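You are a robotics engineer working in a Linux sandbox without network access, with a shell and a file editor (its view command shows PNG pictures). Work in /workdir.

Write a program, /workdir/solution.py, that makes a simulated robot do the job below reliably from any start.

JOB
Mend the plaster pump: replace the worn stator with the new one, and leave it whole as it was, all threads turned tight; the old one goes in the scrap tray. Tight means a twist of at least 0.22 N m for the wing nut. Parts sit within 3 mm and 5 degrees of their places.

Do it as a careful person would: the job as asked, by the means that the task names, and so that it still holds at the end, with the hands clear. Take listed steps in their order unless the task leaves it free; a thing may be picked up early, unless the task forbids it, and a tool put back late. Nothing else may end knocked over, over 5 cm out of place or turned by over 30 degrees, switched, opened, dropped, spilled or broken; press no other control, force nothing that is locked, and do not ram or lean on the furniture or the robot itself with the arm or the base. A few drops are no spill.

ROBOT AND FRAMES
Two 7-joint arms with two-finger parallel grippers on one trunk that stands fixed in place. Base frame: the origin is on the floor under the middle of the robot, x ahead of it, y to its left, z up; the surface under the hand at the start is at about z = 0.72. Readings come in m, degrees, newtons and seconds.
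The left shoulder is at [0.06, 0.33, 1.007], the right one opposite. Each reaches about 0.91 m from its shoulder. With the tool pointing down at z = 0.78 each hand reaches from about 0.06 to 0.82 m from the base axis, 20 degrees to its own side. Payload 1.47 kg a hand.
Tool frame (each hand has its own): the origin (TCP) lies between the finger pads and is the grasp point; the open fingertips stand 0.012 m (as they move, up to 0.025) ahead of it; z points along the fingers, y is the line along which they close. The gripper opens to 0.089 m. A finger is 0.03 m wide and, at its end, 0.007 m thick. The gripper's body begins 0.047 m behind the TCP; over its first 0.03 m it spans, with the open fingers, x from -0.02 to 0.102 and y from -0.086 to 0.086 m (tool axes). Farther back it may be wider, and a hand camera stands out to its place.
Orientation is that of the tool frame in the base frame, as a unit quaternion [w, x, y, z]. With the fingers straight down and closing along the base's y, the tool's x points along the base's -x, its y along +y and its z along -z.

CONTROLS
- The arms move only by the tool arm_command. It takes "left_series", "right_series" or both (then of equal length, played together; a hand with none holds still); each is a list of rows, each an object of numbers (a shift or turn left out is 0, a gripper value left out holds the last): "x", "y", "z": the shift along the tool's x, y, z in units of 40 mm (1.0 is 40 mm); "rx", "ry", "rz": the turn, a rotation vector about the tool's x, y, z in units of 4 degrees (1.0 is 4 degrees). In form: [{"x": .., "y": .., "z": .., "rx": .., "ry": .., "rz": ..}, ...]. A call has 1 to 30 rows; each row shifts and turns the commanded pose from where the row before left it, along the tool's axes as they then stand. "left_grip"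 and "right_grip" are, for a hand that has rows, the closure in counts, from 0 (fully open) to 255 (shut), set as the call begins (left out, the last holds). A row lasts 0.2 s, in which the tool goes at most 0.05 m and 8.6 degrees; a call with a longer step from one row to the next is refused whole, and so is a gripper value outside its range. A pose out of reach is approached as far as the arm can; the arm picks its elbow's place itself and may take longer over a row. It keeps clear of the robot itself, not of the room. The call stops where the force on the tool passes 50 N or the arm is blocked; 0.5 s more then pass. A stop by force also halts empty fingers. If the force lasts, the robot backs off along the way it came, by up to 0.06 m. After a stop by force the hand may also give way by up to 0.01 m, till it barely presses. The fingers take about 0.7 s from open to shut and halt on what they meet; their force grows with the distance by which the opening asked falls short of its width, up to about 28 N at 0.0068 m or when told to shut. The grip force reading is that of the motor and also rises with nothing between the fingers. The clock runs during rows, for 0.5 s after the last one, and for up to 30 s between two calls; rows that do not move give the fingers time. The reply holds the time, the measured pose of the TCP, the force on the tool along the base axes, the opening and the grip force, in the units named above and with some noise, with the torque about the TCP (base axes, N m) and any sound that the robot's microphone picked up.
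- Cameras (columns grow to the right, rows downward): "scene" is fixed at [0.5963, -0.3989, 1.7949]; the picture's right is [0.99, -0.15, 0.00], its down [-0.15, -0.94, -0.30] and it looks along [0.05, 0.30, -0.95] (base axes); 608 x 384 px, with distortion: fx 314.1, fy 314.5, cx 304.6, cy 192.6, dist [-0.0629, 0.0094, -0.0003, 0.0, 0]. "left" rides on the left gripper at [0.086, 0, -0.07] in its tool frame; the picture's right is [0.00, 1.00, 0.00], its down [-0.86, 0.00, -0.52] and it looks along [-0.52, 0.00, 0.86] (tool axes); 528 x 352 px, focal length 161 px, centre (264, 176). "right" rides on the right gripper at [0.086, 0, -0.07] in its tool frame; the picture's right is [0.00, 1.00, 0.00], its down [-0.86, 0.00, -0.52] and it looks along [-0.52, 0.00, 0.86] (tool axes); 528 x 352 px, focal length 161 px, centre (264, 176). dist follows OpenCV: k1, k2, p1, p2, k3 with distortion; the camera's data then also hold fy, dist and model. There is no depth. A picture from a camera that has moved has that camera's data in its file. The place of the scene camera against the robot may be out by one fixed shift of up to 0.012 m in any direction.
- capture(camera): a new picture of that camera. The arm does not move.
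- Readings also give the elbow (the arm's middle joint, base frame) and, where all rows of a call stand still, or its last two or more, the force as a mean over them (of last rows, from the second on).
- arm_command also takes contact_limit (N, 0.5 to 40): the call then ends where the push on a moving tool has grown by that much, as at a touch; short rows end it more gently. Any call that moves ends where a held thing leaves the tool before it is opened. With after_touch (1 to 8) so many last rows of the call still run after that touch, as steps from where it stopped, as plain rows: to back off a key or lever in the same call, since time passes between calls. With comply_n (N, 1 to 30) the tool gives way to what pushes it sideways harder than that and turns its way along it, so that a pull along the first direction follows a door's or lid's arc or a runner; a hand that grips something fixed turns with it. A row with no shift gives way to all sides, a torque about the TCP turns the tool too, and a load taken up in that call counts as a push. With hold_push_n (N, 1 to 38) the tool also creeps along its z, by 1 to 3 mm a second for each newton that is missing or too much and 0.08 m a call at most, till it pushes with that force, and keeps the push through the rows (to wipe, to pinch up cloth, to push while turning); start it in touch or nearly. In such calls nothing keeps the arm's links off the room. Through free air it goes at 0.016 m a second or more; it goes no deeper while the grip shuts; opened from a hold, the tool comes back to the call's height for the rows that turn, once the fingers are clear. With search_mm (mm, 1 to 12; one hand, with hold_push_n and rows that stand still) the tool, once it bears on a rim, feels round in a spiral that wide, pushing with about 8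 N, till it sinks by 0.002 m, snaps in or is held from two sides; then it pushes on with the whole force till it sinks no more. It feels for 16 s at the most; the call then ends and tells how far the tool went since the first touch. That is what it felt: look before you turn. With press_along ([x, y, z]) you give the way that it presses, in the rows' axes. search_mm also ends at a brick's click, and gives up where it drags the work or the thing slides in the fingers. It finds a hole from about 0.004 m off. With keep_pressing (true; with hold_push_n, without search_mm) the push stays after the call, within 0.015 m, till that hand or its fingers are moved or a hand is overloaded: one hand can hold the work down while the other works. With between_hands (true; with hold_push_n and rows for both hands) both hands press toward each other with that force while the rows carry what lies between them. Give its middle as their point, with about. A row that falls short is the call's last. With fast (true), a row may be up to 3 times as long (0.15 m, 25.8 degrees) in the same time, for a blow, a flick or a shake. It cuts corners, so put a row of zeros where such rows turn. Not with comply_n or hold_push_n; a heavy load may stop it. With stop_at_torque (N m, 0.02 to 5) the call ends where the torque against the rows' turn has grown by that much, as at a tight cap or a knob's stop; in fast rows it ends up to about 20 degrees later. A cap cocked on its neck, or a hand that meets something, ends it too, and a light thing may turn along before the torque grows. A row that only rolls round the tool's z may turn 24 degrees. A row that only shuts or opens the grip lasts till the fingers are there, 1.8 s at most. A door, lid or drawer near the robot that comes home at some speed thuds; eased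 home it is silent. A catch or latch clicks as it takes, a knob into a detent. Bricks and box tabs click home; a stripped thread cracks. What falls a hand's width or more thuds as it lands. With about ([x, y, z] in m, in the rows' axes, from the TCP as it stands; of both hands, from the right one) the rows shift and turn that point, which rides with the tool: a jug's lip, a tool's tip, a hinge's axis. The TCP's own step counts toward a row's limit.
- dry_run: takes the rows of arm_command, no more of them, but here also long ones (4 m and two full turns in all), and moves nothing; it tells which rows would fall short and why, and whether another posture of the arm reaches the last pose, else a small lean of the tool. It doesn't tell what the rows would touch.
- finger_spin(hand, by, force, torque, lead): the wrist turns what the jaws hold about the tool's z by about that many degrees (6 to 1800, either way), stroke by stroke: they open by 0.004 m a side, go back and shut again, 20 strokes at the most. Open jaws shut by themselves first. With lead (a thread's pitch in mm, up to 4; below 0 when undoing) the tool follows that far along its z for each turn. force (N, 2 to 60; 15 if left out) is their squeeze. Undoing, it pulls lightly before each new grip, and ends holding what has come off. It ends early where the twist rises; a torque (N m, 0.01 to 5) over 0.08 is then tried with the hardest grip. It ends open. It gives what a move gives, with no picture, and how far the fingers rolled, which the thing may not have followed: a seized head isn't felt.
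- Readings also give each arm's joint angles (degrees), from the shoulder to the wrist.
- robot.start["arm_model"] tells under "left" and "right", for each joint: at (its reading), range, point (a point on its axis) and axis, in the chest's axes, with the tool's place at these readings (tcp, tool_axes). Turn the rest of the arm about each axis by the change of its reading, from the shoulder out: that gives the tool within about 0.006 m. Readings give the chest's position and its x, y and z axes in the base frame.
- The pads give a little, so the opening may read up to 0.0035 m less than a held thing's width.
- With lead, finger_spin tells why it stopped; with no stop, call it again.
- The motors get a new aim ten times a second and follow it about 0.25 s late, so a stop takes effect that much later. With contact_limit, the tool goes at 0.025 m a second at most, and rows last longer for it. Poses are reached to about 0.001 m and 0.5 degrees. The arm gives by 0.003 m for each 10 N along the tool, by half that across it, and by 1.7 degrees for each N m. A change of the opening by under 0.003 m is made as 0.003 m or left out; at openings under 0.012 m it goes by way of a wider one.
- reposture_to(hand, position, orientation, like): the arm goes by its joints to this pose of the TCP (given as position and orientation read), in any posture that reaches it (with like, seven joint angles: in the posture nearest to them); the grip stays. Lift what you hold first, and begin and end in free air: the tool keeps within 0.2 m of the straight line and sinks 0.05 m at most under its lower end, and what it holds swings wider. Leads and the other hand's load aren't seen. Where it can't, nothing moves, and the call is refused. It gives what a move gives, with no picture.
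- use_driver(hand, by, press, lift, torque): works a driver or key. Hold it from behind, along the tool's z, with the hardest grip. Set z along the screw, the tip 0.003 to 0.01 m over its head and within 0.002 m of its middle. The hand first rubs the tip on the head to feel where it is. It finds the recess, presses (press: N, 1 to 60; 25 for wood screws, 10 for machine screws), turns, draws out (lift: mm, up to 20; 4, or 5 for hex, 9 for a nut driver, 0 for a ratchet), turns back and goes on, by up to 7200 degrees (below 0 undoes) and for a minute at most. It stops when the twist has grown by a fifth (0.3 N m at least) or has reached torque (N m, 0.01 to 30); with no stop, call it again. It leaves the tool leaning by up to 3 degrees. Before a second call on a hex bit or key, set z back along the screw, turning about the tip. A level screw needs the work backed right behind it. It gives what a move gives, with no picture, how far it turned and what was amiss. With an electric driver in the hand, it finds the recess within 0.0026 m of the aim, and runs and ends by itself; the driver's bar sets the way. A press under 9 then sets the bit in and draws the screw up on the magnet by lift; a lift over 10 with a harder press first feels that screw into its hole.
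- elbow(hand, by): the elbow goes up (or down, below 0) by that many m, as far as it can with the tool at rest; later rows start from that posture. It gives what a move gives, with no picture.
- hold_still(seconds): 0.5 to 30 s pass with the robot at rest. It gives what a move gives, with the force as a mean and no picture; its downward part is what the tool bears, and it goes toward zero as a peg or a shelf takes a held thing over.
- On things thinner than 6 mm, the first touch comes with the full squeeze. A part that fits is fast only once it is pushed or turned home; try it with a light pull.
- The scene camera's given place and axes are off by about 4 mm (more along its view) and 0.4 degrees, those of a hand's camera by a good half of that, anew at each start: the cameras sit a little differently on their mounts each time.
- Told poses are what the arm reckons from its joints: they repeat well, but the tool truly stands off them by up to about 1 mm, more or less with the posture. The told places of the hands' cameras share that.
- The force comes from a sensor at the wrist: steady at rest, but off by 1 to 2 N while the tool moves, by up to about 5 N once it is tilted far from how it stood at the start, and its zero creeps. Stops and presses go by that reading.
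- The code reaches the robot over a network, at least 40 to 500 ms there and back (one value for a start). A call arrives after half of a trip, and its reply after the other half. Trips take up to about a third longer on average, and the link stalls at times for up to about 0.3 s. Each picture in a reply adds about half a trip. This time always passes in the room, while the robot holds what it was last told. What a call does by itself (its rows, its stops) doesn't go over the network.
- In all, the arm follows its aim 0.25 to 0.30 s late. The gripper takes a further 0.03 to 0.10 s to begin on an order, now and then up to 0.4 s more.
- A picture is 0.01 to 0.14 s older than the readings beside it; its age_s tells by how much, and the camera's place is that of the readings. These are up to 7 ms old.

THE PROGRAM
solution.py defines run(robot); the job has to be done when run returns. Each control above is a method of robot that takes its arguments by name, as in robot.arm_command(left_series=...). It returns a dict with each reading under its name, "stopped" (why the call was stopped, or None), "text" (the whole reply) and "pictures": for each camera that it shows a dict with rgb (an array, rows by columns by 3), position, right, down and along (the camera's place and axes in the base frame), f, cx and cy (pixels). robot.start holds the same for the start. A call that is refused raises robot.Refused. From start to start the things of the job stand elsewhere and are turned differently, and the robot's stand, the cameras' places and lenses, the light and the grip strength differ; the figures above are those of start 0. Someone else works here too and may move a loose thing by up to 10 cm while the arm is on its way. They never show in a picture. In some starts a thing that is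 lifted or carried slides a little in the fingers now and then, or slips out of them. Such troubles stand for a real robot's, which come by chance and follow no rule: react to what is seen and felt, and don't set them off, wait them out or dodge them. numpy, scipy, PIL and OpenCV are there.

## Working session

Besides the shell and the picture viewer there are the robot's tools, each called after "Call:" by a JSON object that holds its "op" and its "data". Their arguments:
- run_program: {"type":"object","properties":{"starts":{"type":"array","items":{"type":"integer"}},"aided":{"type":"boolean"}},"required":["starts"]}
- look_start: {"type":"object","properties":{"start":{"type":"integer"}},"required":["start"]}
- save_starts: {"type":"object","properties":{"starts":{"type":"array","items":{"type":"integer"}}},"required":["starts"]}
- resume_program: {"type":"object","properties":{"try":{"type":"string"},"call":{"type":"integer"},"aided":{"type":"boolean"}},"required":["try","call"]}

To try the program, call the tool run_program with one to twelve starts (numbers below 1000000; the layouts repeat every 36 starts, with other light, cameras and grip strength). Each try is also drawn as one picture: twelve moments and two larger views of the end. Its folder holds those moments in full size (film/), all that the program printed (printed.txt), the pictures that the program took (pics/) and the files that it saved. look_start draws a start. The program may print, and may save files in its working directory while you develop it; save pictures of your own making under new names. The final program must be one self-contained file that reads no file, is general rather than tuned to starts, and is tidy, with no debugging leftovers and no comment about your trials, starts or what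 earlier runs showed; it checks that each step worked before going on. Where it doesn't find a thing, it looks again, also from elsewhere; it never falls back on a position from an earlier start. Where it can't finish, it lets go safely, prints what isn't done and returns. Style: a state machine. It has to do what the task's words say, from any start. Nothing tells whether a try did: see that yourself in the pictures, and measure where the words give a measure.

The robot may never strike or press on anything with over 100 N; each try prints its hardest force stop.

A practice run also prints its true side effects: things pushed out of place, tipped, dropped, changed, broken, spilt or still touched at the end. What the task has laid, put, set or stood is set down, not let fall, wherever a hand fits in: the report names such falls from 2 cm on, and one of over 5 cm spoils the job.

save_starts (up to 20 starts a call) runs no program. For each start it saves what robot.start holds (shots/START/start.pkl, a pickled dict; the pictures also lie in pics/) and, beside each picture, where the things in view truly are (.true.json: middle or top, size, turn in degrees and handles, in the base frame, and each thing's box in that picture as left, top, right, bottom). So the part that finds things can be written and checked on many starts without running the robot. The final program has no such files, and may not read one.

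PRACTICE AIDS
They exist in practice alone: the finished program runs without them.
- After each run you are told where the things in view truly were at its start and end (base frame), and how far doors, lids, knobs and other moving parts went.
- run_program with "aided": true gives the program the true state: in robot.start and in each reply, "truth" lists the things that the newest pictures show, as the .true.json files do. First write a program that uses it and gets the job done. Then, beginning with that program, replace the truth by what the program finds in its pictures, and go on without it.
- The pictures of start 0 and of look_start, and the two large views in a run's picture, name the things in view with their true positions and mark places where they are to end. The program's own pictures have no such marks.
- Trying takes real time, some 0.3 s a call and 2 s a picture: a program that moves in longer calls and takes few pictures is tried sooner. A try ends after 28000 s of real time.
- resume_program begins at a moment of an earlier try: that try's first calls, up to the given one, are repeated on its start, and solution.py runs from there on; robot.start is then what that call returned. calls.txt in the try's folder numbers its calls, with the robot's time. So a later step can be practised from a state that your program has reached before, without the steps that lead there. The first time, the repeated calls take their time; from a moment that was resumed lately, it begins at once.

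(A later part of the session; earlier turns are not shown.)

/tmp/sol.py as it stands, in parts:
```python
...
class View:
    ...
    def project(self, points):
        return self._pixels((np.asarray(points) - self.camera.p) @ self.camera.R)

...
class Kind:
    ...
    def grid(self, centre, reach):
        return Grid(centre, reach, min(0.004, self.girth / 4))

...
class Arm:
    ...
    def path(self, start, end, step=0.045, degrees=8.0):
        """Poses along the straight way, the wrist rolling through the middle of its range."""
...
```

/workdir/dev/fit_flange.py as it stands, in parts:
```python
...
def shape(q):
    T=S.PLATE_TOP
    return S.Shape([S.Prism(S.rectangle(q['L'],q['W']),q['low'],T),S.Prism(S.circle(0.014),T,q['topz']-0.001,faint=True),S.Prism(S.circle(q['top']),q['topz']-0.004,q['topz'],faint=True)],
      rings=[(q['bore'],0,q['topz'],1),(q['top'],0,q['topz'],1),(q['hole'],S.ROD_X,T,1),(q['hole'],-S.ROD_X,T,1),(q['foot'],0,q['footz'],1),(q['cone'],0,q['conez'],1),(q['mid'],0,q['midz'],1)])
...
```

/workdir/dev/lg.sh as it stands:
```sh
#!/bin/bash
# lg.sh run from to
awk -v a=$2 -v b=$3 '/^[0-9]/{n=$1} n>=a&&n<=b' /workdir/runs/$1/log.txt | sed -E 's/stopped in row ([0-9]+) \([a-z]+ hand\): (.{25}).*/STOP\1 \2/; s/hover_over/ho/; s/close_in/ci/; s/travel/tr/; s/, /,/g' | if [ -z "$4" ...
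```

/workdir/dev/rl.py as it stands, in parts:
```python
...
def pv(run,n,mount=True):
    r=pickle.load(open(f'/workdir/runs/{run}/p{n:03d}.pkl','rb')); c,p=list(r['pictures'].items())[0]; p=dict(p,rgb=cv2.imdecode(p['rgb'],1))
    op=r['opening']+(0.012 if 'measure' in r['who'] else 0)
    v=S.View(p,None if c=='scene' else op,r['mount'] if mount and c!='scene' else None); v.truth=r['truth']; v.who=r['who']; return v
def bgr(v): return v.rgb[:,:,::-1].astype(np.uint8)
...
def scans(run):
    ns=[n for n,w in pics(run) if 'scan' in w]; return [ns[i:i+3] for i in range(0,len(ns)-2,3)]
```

Call:
{"op": "run_program", "data": {"starts": [33,34,35,36,37,38,39,40], "aided": true}}

```text
start 33: the program ran to its end; ended at 1277 s after 454 calls; force stops 0; side effects: none; picture: runs/022_start33/film.png
truly, at the start (base frame, m): new stator middle [0.547, -0.189, 0.77], turned -141.0 degrees; outlet flange middle [0.658, -0.141, 0.869], turned -45.0 degrees; wing nut middle [0.617, -0.1, 0.867], turned -45.0 degrees; wing nut middle [0.699, -0.182, 0.867], turned -45.0 degrees; worn stator middle [0.658, -0.141, 0.796], turned -45.0 degrees; worm scrap top [0.51, 0.029, 0.724], turned -38.0 degrees; scrap tray middle [0.51, 0.029, 0.737], turned -38.0 degrees
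truly, at the end (base frame, m): new stator middle [0.658, -0.141, 0.796], turned -50.0 degrees; outlet flange middle [0.657, -0.141, 0.869], turned -44.0 degrees; wing nut middle [0.617, -0.1, 0.867], turned 68.0 degrees; wing nut middle [0.699, -0.182, 0.867], turned 73.0 degrees; worn stator middle [0.508, 0.031, 0.774], turned 30.0 degrees; worm scrap top [0.51, 0.029, 0.724], turned -38.0 degrees; caulking gun trigger middle [0.405, 0.616, 0.845], turned to -0.0 degrees (shut 0.0, open 24.0)
truly, parts that move: caulking gun trigger turns from 0 (shut) to 24 (open) degrees: -0 at the start, -0 to -0 on the way, -0 at the end
[206 t519] inject wing nut 20 25
[206 t528] start_nut: the part slipped out of the fingers
[222 t583] retrieve: the fingers met something on the way to the wing nut
[233 t639] retrieve: the hand met something on its way down
[249 t699] retrieve: the wing nut was not caught by the fingers
[265 t756] retrieve: the fingers met something on the way to the wing nut
[280 t812] retrieve: the fingers met something on the way to the wing nut
[296 t871] retrieve: the wing nut was not caught by the fingers
[406 t1200] nut tightened to 0.39 N m
[421 t1223] nut tightened to 0.38 N m
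[429 t1235] nut tightened to 0.48 N m
[439 t1251] nut tightened to 0.44 N m
[451 t1277] the pump is mended
calls 451 pics 56 clock 1277.2 real 1920

start 34: the program ran to its end; ended at 983 s after 408 calls; force stops 0; side effects: none; picture: runs/022_start34/film.png
truly, at the start (base frame, m): new stator middle [0.741, -0.07, 0.77], turned 133.0 degrees; outlet flange middle [0.658, -0.212, 0.869], turned -45.0 degrees; wing nut middle [0.617, -0.171, 0.867], turned -45.0 degrees; wing nut middle [0.699, -0.253, 0.867], turned -45.0 degrees; worn stator middle [0.658, -0.212, 0.796], turned -45.0 degrees; worm scrap top [0.436, -0.12, 0.724], turned -29.0 degrees; scrap tray middle [0.436, -0.12, 0.737], turned -29.0 degrees
truly, at the end (base frame, m): new stator middle [0.658, -0.212, 0.796], turned -14.0 degrees; outlet flange middle [0.659, -0.212, 0.869], turned -45.0 degrees; wing nut middle [0.617, -0.171, 0.867], turned -117.0 degrees; wing nut middle [0.699, -0.253, 0.867], turned 62.0 degrees; worn stator middle [0.433, -0.118, 0.774], turned -30.0 degrees; worm scrap top [0.436, -0.12, 0.724], turned -29.0 degrees; caulking gun trigger middle [0.405, 0.545, 0.845], turned to -0.0 degrees (shut 0.0, open 24.0); caulking gun middle [0.465, 0.521, 0.846], turned -45.0 degrees
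truly, parts that move: caulking gun trigger turns from 0 (shut) to 24 (open) degrees: -0 at the start, -0 to -0 on the way, -0 at the end
[129 t310] inject new stator 3 15
[129 t315] fit_stator: the part slipped out of the fingers
[226 t535] inject wing nut 15 30
[226 t542] start_nut: the part slipped out of the fingers
[356 t909] nut tightened to 0.39 N m
[374 t934] nut tightened to 0.41 N m
[382 t946] nut tightened to 0.46 N m
[390 t958] nut tightened to 0.46 N m
[402 t983] the pump is mended
calls 402 pics 45 clock 982.7 real 1502

start 35: the program ran to its end; ended at 559 s after 158 calls; force stops 0; side effects: none; picture: runs/022_start35/film.png
truly, at the start (base frame, m): new stator middle [0.568, -0.217, 0.77], turned -153.0 degrees; outlet flange middle [0.658, -0.141, 0.869], turned -45.0 degrees; wing nut middle [0.617, -0.1, 0.867], turned -45.0 degrees; wing nut middle [0.699, -0.182, 0.867], turned -45.0 degrees; worn stator middle [0.658, -0.141, 0.796], turned -45.0 degrees; worm scrap top [0.429, -0.036, 0.724], turned -44.0 degrees
truly, at the end (base frame, m): new stator middle [0.551, -0.24, 0.77], turned -151.0 degrees; outlet flange middle [0.603, -0.221, 0.744], turned -43.0 degrees; wing nut middle [0.605, 0.019, 0.731], turned 60.0 degrees; wing nut middle [0.71, -0.301, 0.731], turned -30.0 degrees; worn stator middle [0.658, -0.141, 0.796], turned -45.0 degrees; worm scrap top [0.429, -0.036, 0.724], turned -44.0 degrees; scrap tray middle [0.429, -0.036, 0.737], turned -44.0 degrees; pump leaflet middle [0.837, 0.134, 0.853], turned -26.0 degrees; socket cover middle [0.824, -0.371, 0.727], turned -45.0 degrees; switch rocker middle [0.888, -0.307, 0.727], turned -45.0 degrees; caulking gun trigger middle [0.405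, 0.616, 0.845], turned to -0.0 degrees (shut 0.0, open 24.0)
truly, parts that move: caulking gun trigger turns from 0 (shut) to 24 (open) degrees: -0 at the start, -0 to -0 on the way, -0 at the end
[96 t261] inject flange 3 16
[96 t266] lift_flange: the part slipped out of the fingers
[154 t528] retrieve: the flange is not to be found
[154 t528] not done: worn stator in the tray, new stator fitted, flange on, nuts tight
calls 155 pics 31 clock 559.2 real 919

start 36: the program ran to its end; ended at 864 s after 346 calls; force stops 0; side effects: none; picture: runs/022_start36/film.png
truly, at the start (base frame, m): new stator middle [0.683, -0.327, 0.77], turned -128.0 degrees; outlet flange middle [0.658, -0.141, 0.869], turned -45.0 degrees; wing nut middle [0.617, -0.1, 0.867], turned -45.0 degrees; wing nut middle [0.699, -0.182, 0.867], turned -45.0 degrees; worn stator middle [0.658, -0.141, 0.796], turned -45.0 degrees; worm scrap top [0.427, -0.076, 0.724], turned -58.0 degrees; scrap tray middle [0.427, -0.076, 0.737], turned -58.0 degrees
truly, at the end (base frame, m): new stator middle [0.658, -0.141, 0.796], turned -113.0 degrees; outlet flange middle [0.657, -0.141, 0.869], turned -45.0 degrees; wing nut middle [0.617, -0.1, 0.867], turned -108.0 degrees; wing nut middle [0.699, -0.182, 0.867], turned 73.0 degrees; worn stator middle [0.429, -0.077, 0.749], turned -55.0 degrees; worm scrap top [0.427, -0.076, 0.724], turned -58.0 degrees; caulking gun trigger middle [0.405, 0.616, 0.845], turned to -0.0 degrees (shut 0.0, open 24.0)
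truly, parts that move: caulking gun trigger turns from 0 (shut) to 24 (open) degrees: -0 at the start, -0 to -0 on the way, -0 at the end
[46 t124] inject wing nut 20 30
[46 t133] unscrew_nut: the part slipped out of the fingers
[112 t326] inject worn stator 8 18
[112 t332] scrap_stator: the part slipped out of the fingers
[297 t789] nut tightened to 0.33 N m
[312 t812] nut tightened to 0.34 N m
[320 t824] nut tightened to 0.35 N m
[328 t837] nut tightened to 0.35 N m
[340 t864] the pump is mended
calls 340 pics 35 clock 863.5 real 1260

start 37: the program ran to its end; ended at 850 s after 340 calls; force stops 0; side effects: none; picture: runs/022_start37/film.png
truly, at the start (base frame, m): new stator middle [0.843, -0.153, 0.77], turned 152.0 degrees; outlet flange middle [0.658, -0.212, 0.869], turned -45.0 degrees; wing nut middle [0.617, -0.171, 0.867], turned -45.0 degrees; wing nut middle [0.699, -0.253, 0.867], turned -45.0 degrees; worn stator middle [0.658, -0.212, 0.796], turned -45.0 degrees; worm scrap top [0.496, -0.067, 0.724], turned -51.0 degrees; scrap tray middle [0.496, -0.067, 0.737], turned -51.0 degrees
truly, at the end (base frame, m): new stator middle [0.969, -0.271, 0.745], turned 92.0 degrees; outlet flange middle [0.623, -0.423, 0.747], turned 0.0 degrees; wing nut middle [0.604, -0.336, 0.731], turned -90.0 degrees; wing nut middle [0.533, -0.265, 0.731], turned -119.0 degrees; worn stator middle [0.496, -0.064, 0.774], turned 45.0 degrees; worm scrap top [0.496, -0.067, 0.724], turned -51.0 degrees; socket cover middle [0.824, -0.442, 0.727], turned -45.0 degrees; switch rocker middle [0.888, -0.378, 0.727], turned -45.0 degrees; wall box middle [0.895, -0.505, 0.743], turned -45.0 degrees; scrap tray middle [0.496, -0.067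, 0.737], turned -51.0 degrees; wall box middle [0.967, -0.433, 0.743], turned -45.0 degrees; caulking gun trigger middle [0.405, 0.545, 0.845], turned to -0.0 degrees (shut 0.0, open 24.0); wall box middle [1.039, -0.361, 0.743], turned -45.0 degrees; caulking gun middle [0.465, 0.521, 0.846], turned -45.0 degrees
truly, parts that move: caulking gun trigger turns from 0 (shut) to 24 (open) degrees: -0 at the start, -0 to -0 on the way, -0 at the end
[129 t323] inject new stator 11 16
[129 t330] fit_stator: the part slipped out of the fingers
[152 t382] retrieve: the new stator lies where the hand cannot get at it
[160 t401] retrieve: the new stator lies where the hand cannot get at it
[168 t420] retrieve: the new stator lies where the hand cannot get at it
[176 t438] retrieve: the new stator lies where the hand cannot get at it
[184 t457] retrieve: the new stator lies where the hand cannot get at it
[192 t477] retrieve: the new stator lies where the hand cannot get at it
[200 t497] retrieve: the new stator lies where the hand cannot get at it
[208 t517] retrieve: the new stator lies where the hand cannot get at it
[216 t538] retrieve: the new stator lies where the hand cannot get at it
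[224 t558] retrieve: the new stator lies where the hand cannot get at it
[232 t578] retrieve: the new stator lies where the hand cannot get at it
[240 t599] retrieve: the new stator lies where the hand cannot get at it
[248 t618] retrieve: the new stator lies where the hand cannot get at it
[256 t638] retrieve: the new stator lies where the hand cannot get at it
[264 t658] retrieve: the new stator lies where the hand cannot get at it
[272 t678] retrieve: the new stator lies where the hand cannot get at it
[280 t698] retrieve: the new stator lies where the hand cannot get at it
[288 t718] retrieve: the new stator lies where the hand cannot get at it
[296 t738] retrieve: the new stator lies where the hand cannot get at it
[304 t758] retrieve: the new stator lies where the hand cannot get at it
[312 t778] retrieve: the new stator lies where the hand cannot get at it
[320 t796] retrieve: the new stator lies where the hand cannot get at it
[328 t816] retrieve: the new stator lies where the hand cannot get at it
[336 t836] retrieve: the new stator lies where the hand cannot get at it
[336 t836] not done: new stator fitted, flange on, nuts tight
calls 337 pics 91 clock 849.7 real 1303

start 38: the program ran to its end; ended at 1006 s after 376 calls; force stops 0; side effects: none; picture: runs/022_start38/film.png
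truly, at the start (base frame, m): new stator middle [0.501, 0.32, 0.77], turned 125.0 degrees; outlet flange middle [0.515, 0.465, 0.869], turned 0.0 degrees; wing nut middle [0.457, 0.465, 0.867], turned 0.0 degrees; wing nut middle [0.573, 0.465, 0.867], turned 0.0 degrees; worn stator middle [0.515, 0.465, 0.796], turned 0.0 degrees; worm scrap top [0.309, 0.39, 0.724], turned 30.0 degrees; scrap tray middle [0.309, 0.39, 0.737], turned 30.0 degrees; pump leaflet middle [0.47, 0.717, 0.853], turned 3.0 degrees
truly, at the end (base frame, m): new stator middle [0.515, 0.465, 0.796], turned 140.0 degrees; outlet flange middle [0.514, 0.465, 0.869], turned -1.0 degrees; wing nut middle [0.457, 0.465, 0.867], turned 61.0 degrees; wing nut middle [0.573, 0.465, 0.867], turned 82.0 degrees; worn stator middle [0.303, 0.381, 0.749], turned 64.0 degrees; worm scrap top [0.309, 0.39, 0.724], turned 30.0 degrees
[82 t238] inject wing nut 13 23
[82 t246] unscrew_nut: the part slipped out of the fingers
[112 t330] inject worn stator 7 19
[112 t336] scrap_stator: the part slipped out of the fingers
[233 t636] start_nut: the fingers met something on the way to the wing nut
[246 t684] start_nut: the fingers met something on the way to the wing nut
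[259 t734] start_nut: the fingers met something on the way to the wing nut
[331 t940] nut tightened to 0.38 N m
[342 t958] nut tightened to 0.35 N m
[350 t971] nut tightened to 0.44 N m
[358 t984] nut tightened to 0.35 N m
[370 t1006] the pump is mended
calls 370 pics 47 clock 1005.6 real 1514

start 39: the program ran to its end; ended at 950 s after 340 calls; force stops 0; side effects: none; picture: runs/022_start39/film.png
truly, at the start (base frame, m): new stator middle [0.611, 0.058, 0.77], turned 16.0 degrees; outlet flange middle [0.615, 0.215, 0.869], turned 0.0 degrees; wing nut middle [0.557, 0.215, 0.867], turned 0.0 degrees; wing nut middle [0.673, 0.215, 0.867], turned 0.0 degrees; worn stator middle [0.615, 0.215, 0.796], turned 0.0 degrees; worm scrap top [0.409, 0.141, 0.724], turned -9.0 degrees; scrap tray middle [0.409, 0.141, 0.737], turned -9.0 degrees
truly, at the end (base frame, m): new stator middle [0.616, 0.216, 0.796], turned 30.0 degrees; outlet flange middle [0.616, 0.215, 0.869], turned 1.0 degrees; wing nut middle [0.557, 0.215, 0.867], turned 29.0 degrees; wing nut middle [0.673, 0.215, 0.867], turned 44.0 degrees; worn stator middle [0.408, 0.142, 0.774], turned 30.0 degrees; worm scrap top [0.409, 0.141, 0.724], turned -9.0 degrees
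[82 t254] inject wing nut 24 30
[82 t264] unscrew_nut: the part slipped out of the fingers
[99 t324] inject flange 2 30
[99 t331] lift_flange: the part slipped out of the fingers
[281 t851] nut tightened to 0.33 N m
[306 t892] nut tightened to 0.45 N m
[314 t907] nut tightened to 0.57 N m
[322 t922] nut tightened to 0.44 N m
[334 t949] the pump is mended
calls 334 pics 33 clock 949.4 real 1391

start 40: the program ran to its end; ended at 812 s after 345 calls; force stops 0; side effects: none; picture: runs/022_start40/film.png
truly, at the start (base frame, m): new stator middle [0.805, -0.195, 0.77], turned -66.0 degrees; outlet flange middle [0.658, -0.141, 0.869], turned -45.0 degrees; wing nut middle [0.617, -0.1, 0.867], turned -45.0 degrees; wing nut middle [0.699, -0.182, 0.867], turned -45.0 degrees; worn stator middle [0.658, -0.141, 0.796], turned -45.0 degrees; worm scrap top [0.494, -0.013, 0.724], turned -20.0 degrees; scrap tray middle [0.494, -0.013, 0.737], turned -20.0 degrees
truly, at the end (base frame, m): new stator middle [0.659, -0.142, 0.796], turned -141.0 degrees; outlet flange middle [0.658, -0.141, 0.869], turned -45.0 degrees; wing nut middle [0.617, -0.1, 0.867], turned 62.0 degrees; wing nut middle [0.699, -0.182, 0.867], turned 77.0 degrees; worn stator middle [0.494, -0.011, 0.774], turned -147.0 degrees; worm scrap top [0.494, -0.013, 0.724], turned -20.0 degrees
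[110 t282] inject worn stator 3 16
[110 t287] scrap_stator: the part slipped out of the fingers
[178 t404] inject wing nut 3 30
[178 t409] start_nut: the part slipped out of the fingers
[294 t739] nut tightened to 0.34 N m
[311 t763] nut tightened to 0.39 N m
[319 t775] nut tightened to 0.48 N m
[327 t787] nut tightened to 0.42 N m
[339 t812] the pump is mended
calls 339 pics 32 clock 811.9 real 1252
```

```bash
cd /workdir/dev; ./lg.sh 022_start35 95 106 | cut -c1-170; python3 - <<'E'
import sys; sys.path.insert(0,'/workdir/dev')
from rl import *
ns=scans('022_start35')[0]; ims=[]
for n in ns:
    v=pv('022_start35',n); c=v.project(np.array([0.603,-0.221,0.744])).astype(int); x=np.clip(c[0],100,428);y=np.clip(c[1],100,252)
    ims.append(cv2.resize(bgr(v)[y-100:y+100,x-100:x+100],None,fx=2.5,fy=2.5,interpolation=cv2.INTER_CUBIC))
ns=scans('022_start37')[3]
for n in ns:
    v=pv('022_start37',n); ims.append(cv2.resize(bgr(v),(500,500*352//528))); ims[-1]=np.vstack([ims[-1],np.zeros((500-ims[-1].shape[0],500,3),np.uint8)])
cv2.imwrite('/tmp/a.png',grid(ims,3))
E
```

```text
95 t261 lift_flange/pick/feel r7 [0.6575,-0.1414,0.8954] h-45.2 l0 F [0.0,-0.4,-3.3] T0.00 o0.0621   
      # {'outle': [([0.658,-0.142,0.899],-45.0,0)]}
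!!! inject flange 3 16
96 t266 lift_flange/park/put_down/tr r16 [0.6436,-0.221,0.9261] h-39.7 l0 F [0.1,-0.4,-0.2] T0.00 o0.0000  INJECTED DROP 
      # {'new s': [([0.551,-0.24,0.77],-151.0,0)],'outle': [([0.603,-0.221,0.744],-43.0,111)]}
!!! lift_flange: the part slipped out of the fingers
97 t268 recover/release/jaws r2 [0.6436,-0.221,0.9261] h-39.7 l0 F [0.5,-0.1,-0.1] T0.00 o0.0240   
98 t269 recover/back_off r3 [0.6434,-0.2207,0.9659] h-39.8 l0 F [-0.2,-0.3,-0.3] T0.00 o0.0240   
99 t272 retrieve/find/scan/tr r13 [0.6438,-0.2213,0.9706] h-109.4 l1 F [0.0,-0.1,-0.4] T0.00 o0.0240   
100 t274 retrieve/find/scan/jaws r2 [0.6437,-0.2212,0.9706] h-109.3 l1 F [0.2,-0.4,-0.4] T0.00 o0.0888   
101 retrieve/find/scan/look PIC
102 t276 retrieve/find/scan/roll r6 [0.6435,-0.2208,0.9704] h10.9 l0 F [0.4,0.0,-0.2] T0.00 o0.0888   
103 retrieve/find/scan/look PIC
104 t278 retrieve/find/scan/roll r6 [0.6439,-0.2211,0.9702] h131.2 l0 F [-0.2,-0.3,-0.3] T0.00 o0.0888   
105 retrieve/find/scan/look PIC
106 t311 retrieve/find/scan/tr r8 [0.5162,-0.2832,0.9695] h126.3 l0 F [0.0,-0.1,-0.1] T0.00 o0.0888   
```

View /tmp/a.png

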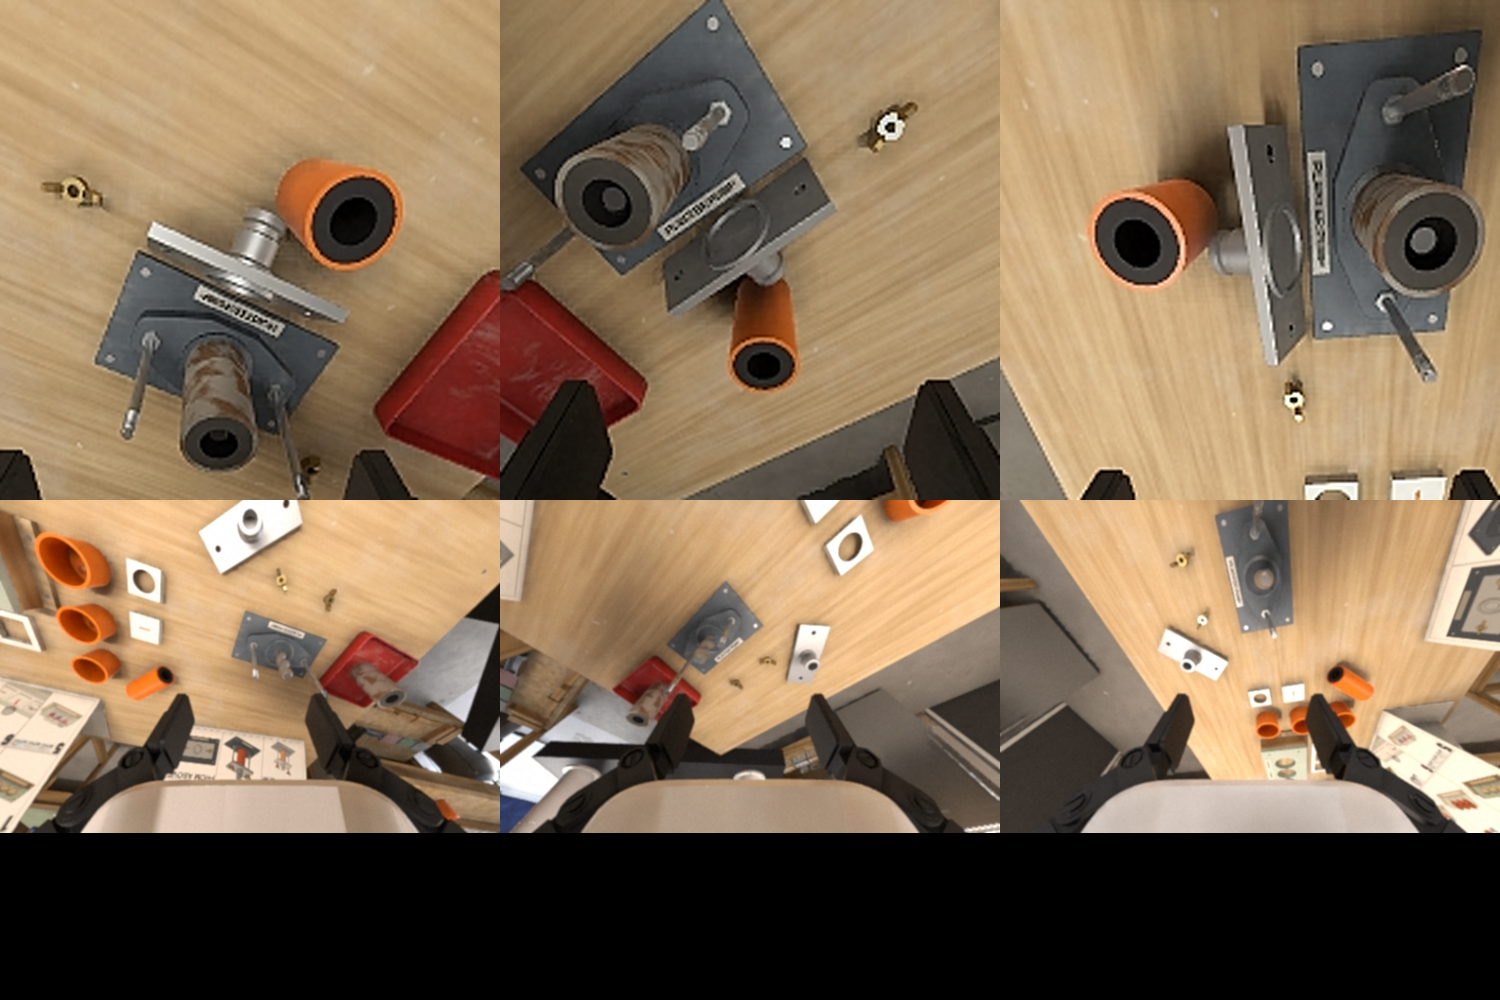

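```bash
cd /workdir/dev; for d in ../runs/017_* ../runs/018_* ../runs/020_* ../runs/021_*; do grep -B2 -A12 'left the tool' $d/log.txt | awk -v d=${d##*/} '/left the tool/{match($0,/row [0-9]+/); print d, $1, $3, $4, substr($0,RSTART,RLENGTH), $5,$6,$7, "prev", pp; f=1; next} /^[0-9]+ t/{pp=$5 $6 $7} /#/{if(f){print "      ->", substr($0,8,150); f=0}}'; done | cut -c1-190
```

```text
017_start0 141 fit_stator/over_seat/travel r16 row 10 [0.6681, -0.2272, 0.9796] prev 
      ->  {'new s': [([0.579, -0.494, 0.748], -45.0, 86)], 'outle': [([0.549, -0.359, 0.747], 136.0, 0)]}
017_start1 229 start_nut/travel r21 row 12 [0.6658, -0.3207, 0.9274] prev [0.6409,-0.3717,0.7882]
      ->  {'wing ': [([0.617, -0.171, 0.867], 106.0, 0), ([0.657, -0.337, 0.731], 26.0, 0)]}
018_start1 135 fit_stator/fit/over_seat/travel r15 row 12 [0.7021, -0.1979, 0.9466] prev 
      ->  {'new s': [([0.743, -0.183, 0.772], 116.0, 2)]}
018_start5 210 start_nut/travel r30 row 10 [0.5593, -0.1981, 0.9292] prev [0.5517,-0.21,0.7876]
      ->  {'wing ': [([0.555, -0.207, 0.731], -83.0, 0), ([0.465, -0.159, 0.731], 30.0, 0)]}
018_start8 112 scrap_stator/travel r18 row 4 [0.5634, 0.415, 0.9656] prev [0.5636,0.4146,0.8615]
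      ->  {'worn ': [([0.565, 0.415, 0.796], 0.0, 0)]}
018_start8 194 start_nut/pick/feel r7 row 7 [0.5607, 0.2891, 0.7839] prev [0.5612,0.2893,0.7583]
      ->  {'wing ': [([0.56, 0.291, 0.731], -62.0, 0), ([0.663, 0.289, 0.731], -30.0, 0)]}
020_start22 51 unscrew_nut/park/put_down/travel r22 row 18 [0.5915, 0.5915, 0.9276] prev [0.4589,0.4634,0.9151]
      ->  {'wing ': [([0.592, 0.593, 0.731], 31.0, 0), ([0.573, 0.465, 0.867], 0.0, 0)]}
020_start25 44 unscrew_nut/park/put_down/travel r30 row 12 [0.6126, -0.1503, 0.9434] prev [0.6165,-0.1005,0.9137]
      ->  {'wing ': [([0.614, -0.135, 0.868], 77.0, 0), ([0.699, -0.182, 0.867], -45.0, 0)]}
020_start25 129 lift_flange/park/put_down/feel r18 row 8 [0.5706, -0.3019, 0.7635] prev [0.5687,-0.3008,0.7726]
      ->  {'outle': [([0.57, -0.302, 0.747], -2.0, 0)]}
020_start26 132 fit_stator/fit/over_seat/travel r14 row 6 [0.6511, 0.0556, 0.9491] prev 
      ->  {'new s': [([0.742, 0.073, 0.745], 116.0, 90)]}
021_start25 186 fit_flange/fit/pick/feel r7 row 7 [0.477, -0.216, 0.7754] prev [0.4768,-0.2169,0.7447]
      ->  {'outle': [([0.471, -0.216, 0.747], -6.0, 0)]}
021_start25 226 start_nut/pick/feel r7 row 7 [0.605, -0.2669, 0.7883] prev [0.6052,-0.2661,0.7578]
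      ->  {'wing ': [([0.603, -0.257, 0.731], -78.0, 0), ([0.71, -0.3, 0.731], -30.0, 0)]}
021_start25 244 start_nut/travel r30 row 18 [0.6095, -0.1906, 0.95] prev [0.6042,-0.2575,0.7886]
      ->  {'wing ': [([0.609, -0.201, 0.731], -11.0, 0), ([0.71, -0.3, 0.731], -30.0, 0)]}
021_start25 465 start_nut/travel r25 row 15 [0.7039, -0.2395, 0.9295] prev [0.7094,-0.3011,0.7885]
      ->  {'wing ': [([0.617, -0.1, 0.867], -68.0, 0), ([0.707, -0.253, 0.731], 23.0, 0)]}
021_start26 106 scrap_stator/travel r17 row 4 [0.6159, 0.2176, 0.9675] prev [0.6157,0.2176,0.859]
      ->  {'worn ': [([0.615, 0.215, 0.796], 0.0, 0)]}
021_start27 93 lift_flange/park/put_down/travel r15 row 7 [0.5131, 0.2578, 0.9052] prev [0.5663,0.3649,0.8947]
      ->  {'outle': [([0.531, 0.271, 0.748], 10.0, 3)], 'wing ': [([0.577, 0.235, 0.728], -28.0, 90), ([0.666, 0.239, 0.731], -29.0, 0)]}
021_start30 185 fit_flange/fit/pick/feel r7 row 7 [0.623, -0.3534, 0.769] prev [0.6232,-0.354,0.7428]
      ->  {'outle': [([0.622, -0.353, 0.747], -27.0, 0)]}
021_start30 658 start_nut/park/put_down/feel r28 row 9 [0.6045, -0.2635, 0.7684] prev [0.6042,-0.2639,0.7844]
      ->  {'wing ': [([0.604, -0.264, 0.731], -180.0, 0), ([0.711, -0.295, 0.731], -23.0, 0)]}
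021_start30 1034 start_nut/pick/feel r7 row 7 [0.5684, -0.2325, 0.7835] prev [0.5679,-0.2318,0.7536]
      ->  {'wing ': [([0.568, -0.228, 0.731], 180.0, 0), ([0.711, -0.295, 0.731], -23.0, 0)]}
021_start30 1661 start_nut/park/put_down/align r1 row 1 [0.5688, -0.2343, 0.7842] prev [0.5692,-0.2345,0.7846]
      ->  {'wing ': [([0.568, -0.229, 0.762], 180.0, 0), ([0.711, -0.295, 0.731], -23.0, 0)]}
021_start30 1690 start_nut/park/put_down/travel r9 row 9 [0.5745, -0.2464, 0.792] prev [0.5562,-0.229,0.7774]
      ->  {'wing ': [([0.586, -0.246, 0.731], 179.0, 0), ([0.711, -0.295, 0.731], -23.0, 0)]}
021_start30 1730 start_nut/pick/feel r7 row 5 [0.5863, -0.2824, 0.7772] prev [0.5865,-0.2827,0.758]
      ->  {'wing ': [([0.586, -0.283, 0.731], -120.0, 0), ([0.711, -0.295, 0.731], -23.0, 0)]}
021_start30 1792 start_nut/travel r24 row 12 [0.7065, -0.2585, 0.9286] prev [0.7099,-0.2939,0.7875]
      ->  {'wing ': [([0.617, -0.1, 0.867], 113.0, 0), ([0.709, -0.275, 0.731], 1.0, 0)]}
```

```bash
cd /workdir/dev; ./lg.sh 022_start33 206 325 | grep -vE 'scan|PIC' | cut -c1-200; echo; ./lg.sh 022_start38 225 275 | grep -vE 'scan|PIC' | cut -c1-200
```

```text
206 t528 start_nut/tr r25 [0.6997,-0.1885,0.9383] h94.9 l2 F [-0.3,-0.6,0.1] T0.01 o0.0000  INJECTED DROP 
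      # {'wing ': [([0.617,-0.1,0.867],112.0,0),([0.77,-0.22,0.728],42.0,120)]}
!!! start_nut: the part slipped out of the fingers
207 t530 recover/release/jaws r2 [0.6997,-0.1885,0.9383] h94.9 l2 F [-0.4,-0.5,0.1] T0.01 o0.0241   
208 t531 recover/back_off r2 [0.7008,-0.1883,0.9704] h94.9 l2 F [-0.1,-0.4,-0.5] T0.01 o0.0241   
216 t572 retrieve/pick/ci/tr r18 [0.7583,-0.2189,0.9698] h-3.0 l15 F [-0.2,-0.5,0.0] T0.02 o0.0887   
217 t579 retrieve/pick/ci/tr r30 [0.7587,-0.2191,0.8218] h-3.1 l15 F [0.1,-0.4,0.6] T0.01 o0.0887   
218 t580 retrieve/pick/ci/tr r3 [0.7588,-0.2192,0.8086] h-3.1 l15 F [0.4,-0.7,2.5] T0.00 o0.0887   
220 t581 retrieve/pick/ci/align r1 [0.7589,-0.2191,0.8083] h-3.1 l15 F [-0.3,-0.6,3.3] T0.02 o0.0887   
221 t582 retrieve/pick/ci/align r1 [0.7599,-0.2194,0.8088] h-3.1 l15 F [-0.9,-2.1,4.9] T0.10 o0.0887   
222 t583 retrieve/pick/ci r12 [0.7585,-0.2201,0.8048] h-3.2 l15 F [0.0,-0.9,-0.2] T0.01 o0.0516  STOP3 the force on the tool cha
      # {'outle': [([0.658,-0.141,0.869],-44.0,0)]}
!!! retrieve: the fingers met something on the way to the wing nut
223 t585 recover/back_off r3 [0.748,-0.2187,0.8442] h-3.1 l15 F [-0.3,-0.3,0.1] T0.01 o0.0516   
      # {'outle': [([0.657,-0.141,0.869],-44.0,0)]}
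231 t631 retrieve/pick/ci/tr r22 [0.7578,-0.2159,0.97] h-1.4 l15 F [-0.6,-0.3,0.1] T0.01 o0.0887   
232 t637 retrieve/pick/ci/tr r30 [0.7587,-0.2172,0.8218] h-1.4 l15 F [-0.1,-0.3,0.3] T0.00 o0.0887   
233 t639 retrieve/pick/ci/tr r3 [0.7583,-0.2176,0.8099] h-1.5 l15 F [0.2,-0.5,0.8] T-0.01 o0.0887  STOP3 the force on the tool cha
!!! retrieve: the hand met something on its way down
234 t640 recover/back_off r2 [0.748,-0.2168,0.848] h-1.4 l15 F [-0.4,-0.3,0.1] T0.00 o0.0887   
      # {'outle': [([0.657,-0.141,0.869],-45.0,0)]}
242 t684 retrieve/pick/ci/tr r16 [0.7655,-0.2746,0.97] h86.0 l55 F [-0.5,-0.7,0.3] T-0.06 o0.0887   
243 t690 retrieve/pick/ci/tr r30 [0.7655,-0.2755,0.8216] h86.0 l55 F [0.0,-0.7,0.1] T0.00 o0.0887   
244 t693 retrieve/pick/ci/tr r8 [0.766,-0.276,0.7823] h86.0 l55 F [-0.2,-0.8,-0.2] T-0.02 o0.0887   
246 t694 retrieve/pick/ci/align r1 [0.7655,-0.2757,0.7818] h85.5 l55 F [0.0,-0.6,0.0] T0.00 o0.0887   
247 t695 retrieve/pick/ci/align r1 [0.7653,-0.2755,0.7825] h85.5 l55 F [-0.2,-0.9,0.2] T-0.01 o0.0887   
248 t698 retrieve/pick/ci r12 [0.7682,-0.226,0.7479] h85.5 l55 F [-0.2,-1.0,0.3] T-0.02 o0.0516   
249 t699 retrieve/pick/take/jaws r2 [0.7691,-0.2264,0.75] h85.6 l55 F [-1.4,-0.7,3.5] T0.00 o0.0119   
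      # {'wing ': [([0.617,-0.1,0.867],112.0,0),([0.775,-0.216,0.728],85.0,91)]}
!!! retrieve: the wing nut was not caught by the fingers
250 t701 recover/release/jaws r2 [0.7691,-0.2263,0.748] h85.4 l55 F [-0.3,-0.9,0.2] T-0.02 o0.0357   
      # {'wing ': [([0.617,-0.1,0.867],112.0,0),([0.775,-0.216,0.728],86.0,90)]}
251 t702 recover/back_off r3 [0.7658,-0.2586,0.7704] h85.5 l55 F [-0.4,-0.4,-0.3] T-0.04 o0.0357   
259 t744 retrieve/pick/ci/tr r19 [0.768,-0.2173,0.9705] h-3.7 l15 F [-0.1,-0.7,0.1] T0.01 o0.0887   
260 t751 retrieve/pick/ci/tr r30 [0.7682,-0.216,0.8213] h-3.8 l15 F [-0.3,-0.7,0.2] T0.01 o0.0887   
261 t752 retrieve/pick/ci/tr r3 [0.7683,-0.216,0.8066] h-3.8 l15 F [-0.3,-0.5,0.3] T0.00 o0.0887   
263 t754 retrieve/pick/ci/align r1 [0.7677,-0.2173,0.8063] h-2.5 l15 F [-0.3,-0.4,-0.1] T-0.01 o0.0887   
264 t755 retrieve/pick/ci/align r1 [0.768,-0.2165,0.8052] h-2.0 l15 F [-0.3,-0.5,0.2] T0.00 o0.0887   
265 t756 retrieve/pick/ci r13 [0.7729,-0.2161,0.7915] h-2.0 l15 F [-0.1,-0.5,0.4] T0.00 o0.0629  STOP6 the force on the tool cha
!!! retrieve: the fingers met something on the way to the wing nut
266 t758 recover/back_off r3 [0.7611,-0.2166,0.8294] h-2.0 l15 F [-0.8,-0.6,-0.2] T0.00 o0.0629   
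274 t800 retrieve/pick/ci/tr r22 [0.7679,-0.2171,0.9694] h-4.2 l15 F [-0.2,-0.6,0.2] T0.01 o0.0887   
275 t807 retrieve/pick/ci/tr r30 [0.7674,-0.2164,0.82] h-4.1 l15 F [-0.3,-0.7,0.3] T0.01 o0.0887   
276 t808 retrieve/pick/ci/tr r3 [0.7671,-0.2165,0.8059] h-4.1 l15 F [-0.2,-1.1,0.5] T0.02 o0.0887   
278 t809 retrieve/pick/ci/align r1 [0.7671,-0.2167,0.8048] h-4.5 l15 F [-0.4,-0.9,0.5] T0.02 o0.0887   
279 t810 retrieve/pick/ci/align r1 [0.7677,-0.2152,0.8056] h-5.1 l15 F [-0.2,-0.9,0.3] T0.02 o0.0887   
280 t812 retrieve/pick/ci r12 [0.7719,-0.2169,0.7912] h-5.1 l15 F [-0.4,-0.9,0.8] T0.03 o0.0629  STOP5 the force on the tool cha
      # {'new s': [([0.658,-0.141,0.796],-50.0,0)],'outle': [([0.657,-0.141,0.869],-44.0,0)]}
!!! retrieve: the fingers met something on the way to the wing nut
281 t813 recover/back_off r2 [0.7611,-0.2152,0.8301] h-5.0 l15 F [-0.2,-0.7,0.0] T0.01 o0.0629   
289 t855 retrieve/pick/ci/tr r17 [0.769,-0.2733,0.9693] h84.0 l55 F [-0.1,-0.9,0.2] T-0.02 o0.0887   
290 t862 retrieve/pick/ci/tr r30 [0.7684,-0.2723,0.8209] h83.9 l55 F [-0.2,-1.0,0.2] T-0.01 o0.0887   
291 t864 retrieve/pick/ci/tr r8 [0.7687,-0.2725,0.7811] h84.1 l55 F [0.2,-0.8,0.3] T0.01 o0.0887   
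293 t865 retrieve/pick/ci/align r1 [0.7682,-0.2716,0.7813] h84.5 l55 F [0.1,-1.0,0.3] T0.02 o0.0887   
294 t866 retrieve/pick/ci/align r1 [0.7701,-0.2725,0.7818] h85.0 l55 F [-0.2,-0.7,0.5] T-0.02 o0.0887   
295 t869 retrieve/pick/ci r12 [0.7741,-0.2237,0.7474] h84.8 l55 F [-0.1,-1.2,0.3] T-0.02 o0.0516   
296 t871 retrieve/pick/take/jaws r2 [0.775,-0.2241,0.7501] h84.8 l55 F [-0.3,-1.1,3.7] T-0.01 o0.0125   
      # {'wing ': [([0.617,-0.1,0.867],112.0,0),([0.781,-0.214,0.728],87.0,91)]}
!!! retrieve: the wing nut was not caught by the fingers
297 t872 recover/release/jaws r2 [0.7743,-0.2241,0.7476] h85.0 l55 F [-0.1,-1.0,0.2] T-0.02 o0.0365   
      # {'wing ': [([0.617,-0.1,0.867],112.0,0),([0.781,-0.215,0.728],88.0,90)]}
298 t874 recover/back_off r3 [0.7715,-0.2564,0.7706] h84.9 l55 F [0.2,-1.0,0.4] T0.01 o0.0365   
306 t919 retrieve/pick/ci/tr r19 [0.7749,-0.2146,0.9696] h-2.1 l15 F [-0.4,-0.4,0.3] T0.00 o0.0887   
307 t926 retrieve/pick/ci/tr r30 [0.7746,-0.2146,0.8205] h-2.2 l15 F [-0.1,-0.8,0.3] T0.00 o0.0887   
308 t927 retrieve/pick/ci/tr r3 [0.7744,-0.2152,0.8061] h-2.2 l15 F [-0.4,-0.5,1.0] T-0.01 o0.0887   
310 t928 retrieve/pick/ci/align r1 [0.7749,-0.2152,0.8057] h0.4 l15 F [-0.3,-0.5,0.4] T0.00 o0.0887   
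311 t929 retrieve/pick/ci/align r1 [0.7749,-0.2152,0.8058] h0.2 l15 F [-0.1,-0.5,0.4] T0.00 o0.0887   
312 t932 retrieve/pick/ci r13 [0.7895,-0.2162,0.7479] h0.3 l15 F [-0.2,-0.7,0.5] T0.00 o0.0629   
313 t934 retrieve/pick/take/jaws r2 [0.7898,-0.216,0.7481] h0.4 l15 F [-0.2,-0.6,0.3] T-0.01 o0.0389   
      # {'wing ': [([0.617,-0.1,0.867],112.0,0),([0.78,-0.216,0.728],88.0,90)]}
314 t936 retrieve/pick/feel r7 [0.79,-0.2154,0.7777] h0.3 l15 F [-0.3,-0.6,0.0] T-0.01 o0.0389   
      # {'wing ': [([0.617,-0.1,0.867],112.0,0),([0.78,-0.215,0.758],88.0,90)]}
315 t941 retrieve/park/put_down/tr r19 [0.6605,-0.3253,0.7958] h-75.6 l20 F [-0.1,-0.7,0.4] T-0.01 o0.0389   
      # {'wing ': [([0.617,-0.1,0.867],112.0,0),([0.659,-0.318,0.776],13.0,85)]}
316 t942 retrieve/park/put_down/align r1 [0.6597,-0.326,0.7808] h-75.6 l20 F [-0.2,-1.0,0.0] T0.00 o0.0389   
      # {'wing ': [([0.617,-0.1,0.867],112.0,0),([0.658,-0.318,0.76],13.0,84)]}
317 t943 retrieve/park/put_down/align r1 [0.6601,-0.3249,0.7794] h-76.1 l20 F [-0.4,-0.4,0.1] T0.00 o0.0389   
      # {'wing ': [([0.617,-0.1,0.867],112.0,0),([0.658,-0.317,0.759],13.0,85)]}
318 t947 retrieve/park/put_down/feel r28 [0.6603,-0.3255,0.7485] h-76.1 l20 F [-0.4,-0.3,0.7] T0.01 o0.0389  STOP19 the force on the tool cha
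      # {'wing ': [([0.617,-0.1,0.867],112.0,0),([0.658,-0.318,0.729],13.0,87)]}
319 t949 retrieve/park/put_down/let_go/release/jaws r2 [0.6603,-0.3255,0.7485] h-76.1 l20 F [-0.4,-0.4,0.2] T0.01 o0.0632   
      # {'wing ': [([0.617,-0.1,0.867],112.0,0),([0.658,-0.318,0.728],12.0,90)]}
320 t950 retrieve/park/put_down/let_go/back_off r3 [0.655,-0.306,0.8053] h-76.1 l20 F [-0.4,-0.5,-0.3] T0.01 o0.0632   

225 t617 run_nut_down/screw/roll r11 [0.4571,0.465,0.8952] h109.1 l0 F [0.2,-0.1,-0.1] T-0.01 o0.0508   
226 t623 run_nut_down/screw/roll r26 [0.4571,0.4643,0.8947] h-71.2 l0 F [0.3,-0.5,-0.3] T-0.03 o0.0043   
      # {'wing ': [([0.457,0.465,0.867],109.0,0),([0.643,0.467,0.731],26.0,0)]}
227 t624 run_nut_down/let_go/release/jaws r2 [0.4571,0.4643,0.8948] h-71.2 l0 F [0.1,-0.2,0.0] T0.00 o0.0281   
228 t626 run_nut_down/let_go/back_off r4 [0.4572,0.465,0.9544] h-71.2 l0 F [0.2,-0.2,-0.3] T-0.01 o0.0281   
229 t630 start_nut/pick/ci/tr r20 [0.643,0.4662,0.8179] h26.1 l0 F [-0.2,0.1,-0.9] T-0.01 o0.0281   
231 t632 start_nut/pick/ci/align r1 [0.6431,0.4661,0.8181] h26.1 l0 F [0.2,0.0,-0.2] T-0.01 o0.0281   
232 t633 start_nut/pick/ci/align r1 [0.6429,0.4662,0.8179] h25.7 l0 F [0.2,-0.3,-0.3] T-0.01 o0.0281   
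233 t636 start_nut/pick/ci r12 [0.6439,0.4666,0.7743] h25.7 l0 F [0.1,-0.1,0.3] T0.00 o0.0281  STOP11 the force on the tool cha
!!! start_nut: the fingers met something on the way to the wing nut
234 t637 recover/back_off r2 [0.6429,0.4666,0.8139] h25.7 l0 F [0.1,-0.3,-0.4] T-0.01 o0.0281   
242 t679 start_nut/pick/ci/tr r21 [0.642,0.467,0.8187] h-2.2 l0 F [0.3,-0.1,0.1] T-0.01 o0.0888   
244 t680 start_nut/pick/ci/align r1 [0.6419,0.467,0.8177] h-3.3 l0 F [-0.2,-0.2,-0.3] T-0.01 o0.0888   
245 t681 start_nut/pick/ci/align r1 [0.6419,0.467,0.8177] h-3.3 l0 F [-0.4,-0.3,-0.3] T-0.02 o0.0888   
246 t684 start_nut/pick/ci r13 [0.6433,0.4661,0.774] h-3.3 l0 F [0.3,-0.1,-0.7] T-0.01 o0.0284  STOP12 the force on the tool cha
      # {'outle': [([0.514,0.465,0.869],-1.0,0)]}
!!! start_nut: the fingers met something on the way to the wing nut
247 t685 recover/back_off r3 [0.6423,0.4661,0.8136] h-3.3 l0 F [0.1,-0.1,-0.4] T-0.01 o0.0284   
255 t728 start_nut/pick/ci/tr r21 [0.6422,0.4669,0.8187] h25.2 l0 F [0.0,-0.5,-0.1] T-0.02 o0.0888   
257 t730 start_nut/pick/ci/align r1 [0.6429,0.4676,0.8188] h25.7 l0 F [0.0,-0.5,-0.7] T-0.01 o0.0888   
258 t731 start_nut/pick/ci/align r1 [0.6427,0.4673,0.8176] h25.7 l0 F [0.4,-0.1,-0.3] T-0.01 o0.0888   
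259 t734 start_nut/pick/ci r13 [0.6432,0.4666,0.7741] h25.8 l0 F [0.4,-0.1,0.1] T-0.02 o0.0284  STOP12 the force on the tool cha
!!! start_nut: the fingers met something on the way to the wing nut
260 t735 recover/back_off r2 [0.6431,0.4666,0.8137] h25.7 l0 F [0.1,-0.2,-0.2] T-0.01 o0.0284   
268 t778 start_nut/pick/ci/tr r21 [0.6423,0.4668,0.8177] h-2.1 l0 F [0.3,0.1,-0.6] T-0.01 o0.0888   
270 t780 start_nut/pick/ci/align r1 [0.6425,0.4668,0.818] h-1.5 l0 F [-0.1,-0.4,-0.3] T-0.01 o0.0888   
271 t781 start_nut/pick/ci/align r1 [0.6433,0.4672,0.8179] h-1.5 l0 F [0.0,-0.2,-0.2] T-0.01 o0.0888   
272 t784 start_nut/pick/ci r13 [0.6428,0.4661,0.7575] h-1.5 l0 F [0.3,-0.2,-0.4] T-0.01 o0.0287   
273 t786 start_nut/pick/take/jaws r2 [0.643,0.4659,0.7578] h-1.5 l0 F [0.3,-0.1,-0.2] T-0.01 o0.0043   
      # {'wing ': [([0.457,0.465,0.867],109.0,0),([0.643,0.467,0.732],-1.0,0)]}
274 t788 start_nut/pick/feel r7 [0.6437,0.4666,0.788] h-1.5 l0 F [0.1,0.0,-0.5] T-0.01 o0.0043   
      # {'wing ': [([0.457,0.465,0.867],109.0,0),([0.644,0.467,0.762],-1.0,0)]}
275 t793 start_nut/tr r22 [0.5733,0.4657,0.929] h105.0 l0 F [0.2,-0.5,-0.7] T-0.01 o0.0043   
      # {'wing ': [([0.457,0.465,0.867],109.0,0),([0.573,0.466,0.903],105.0,0)]}
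```

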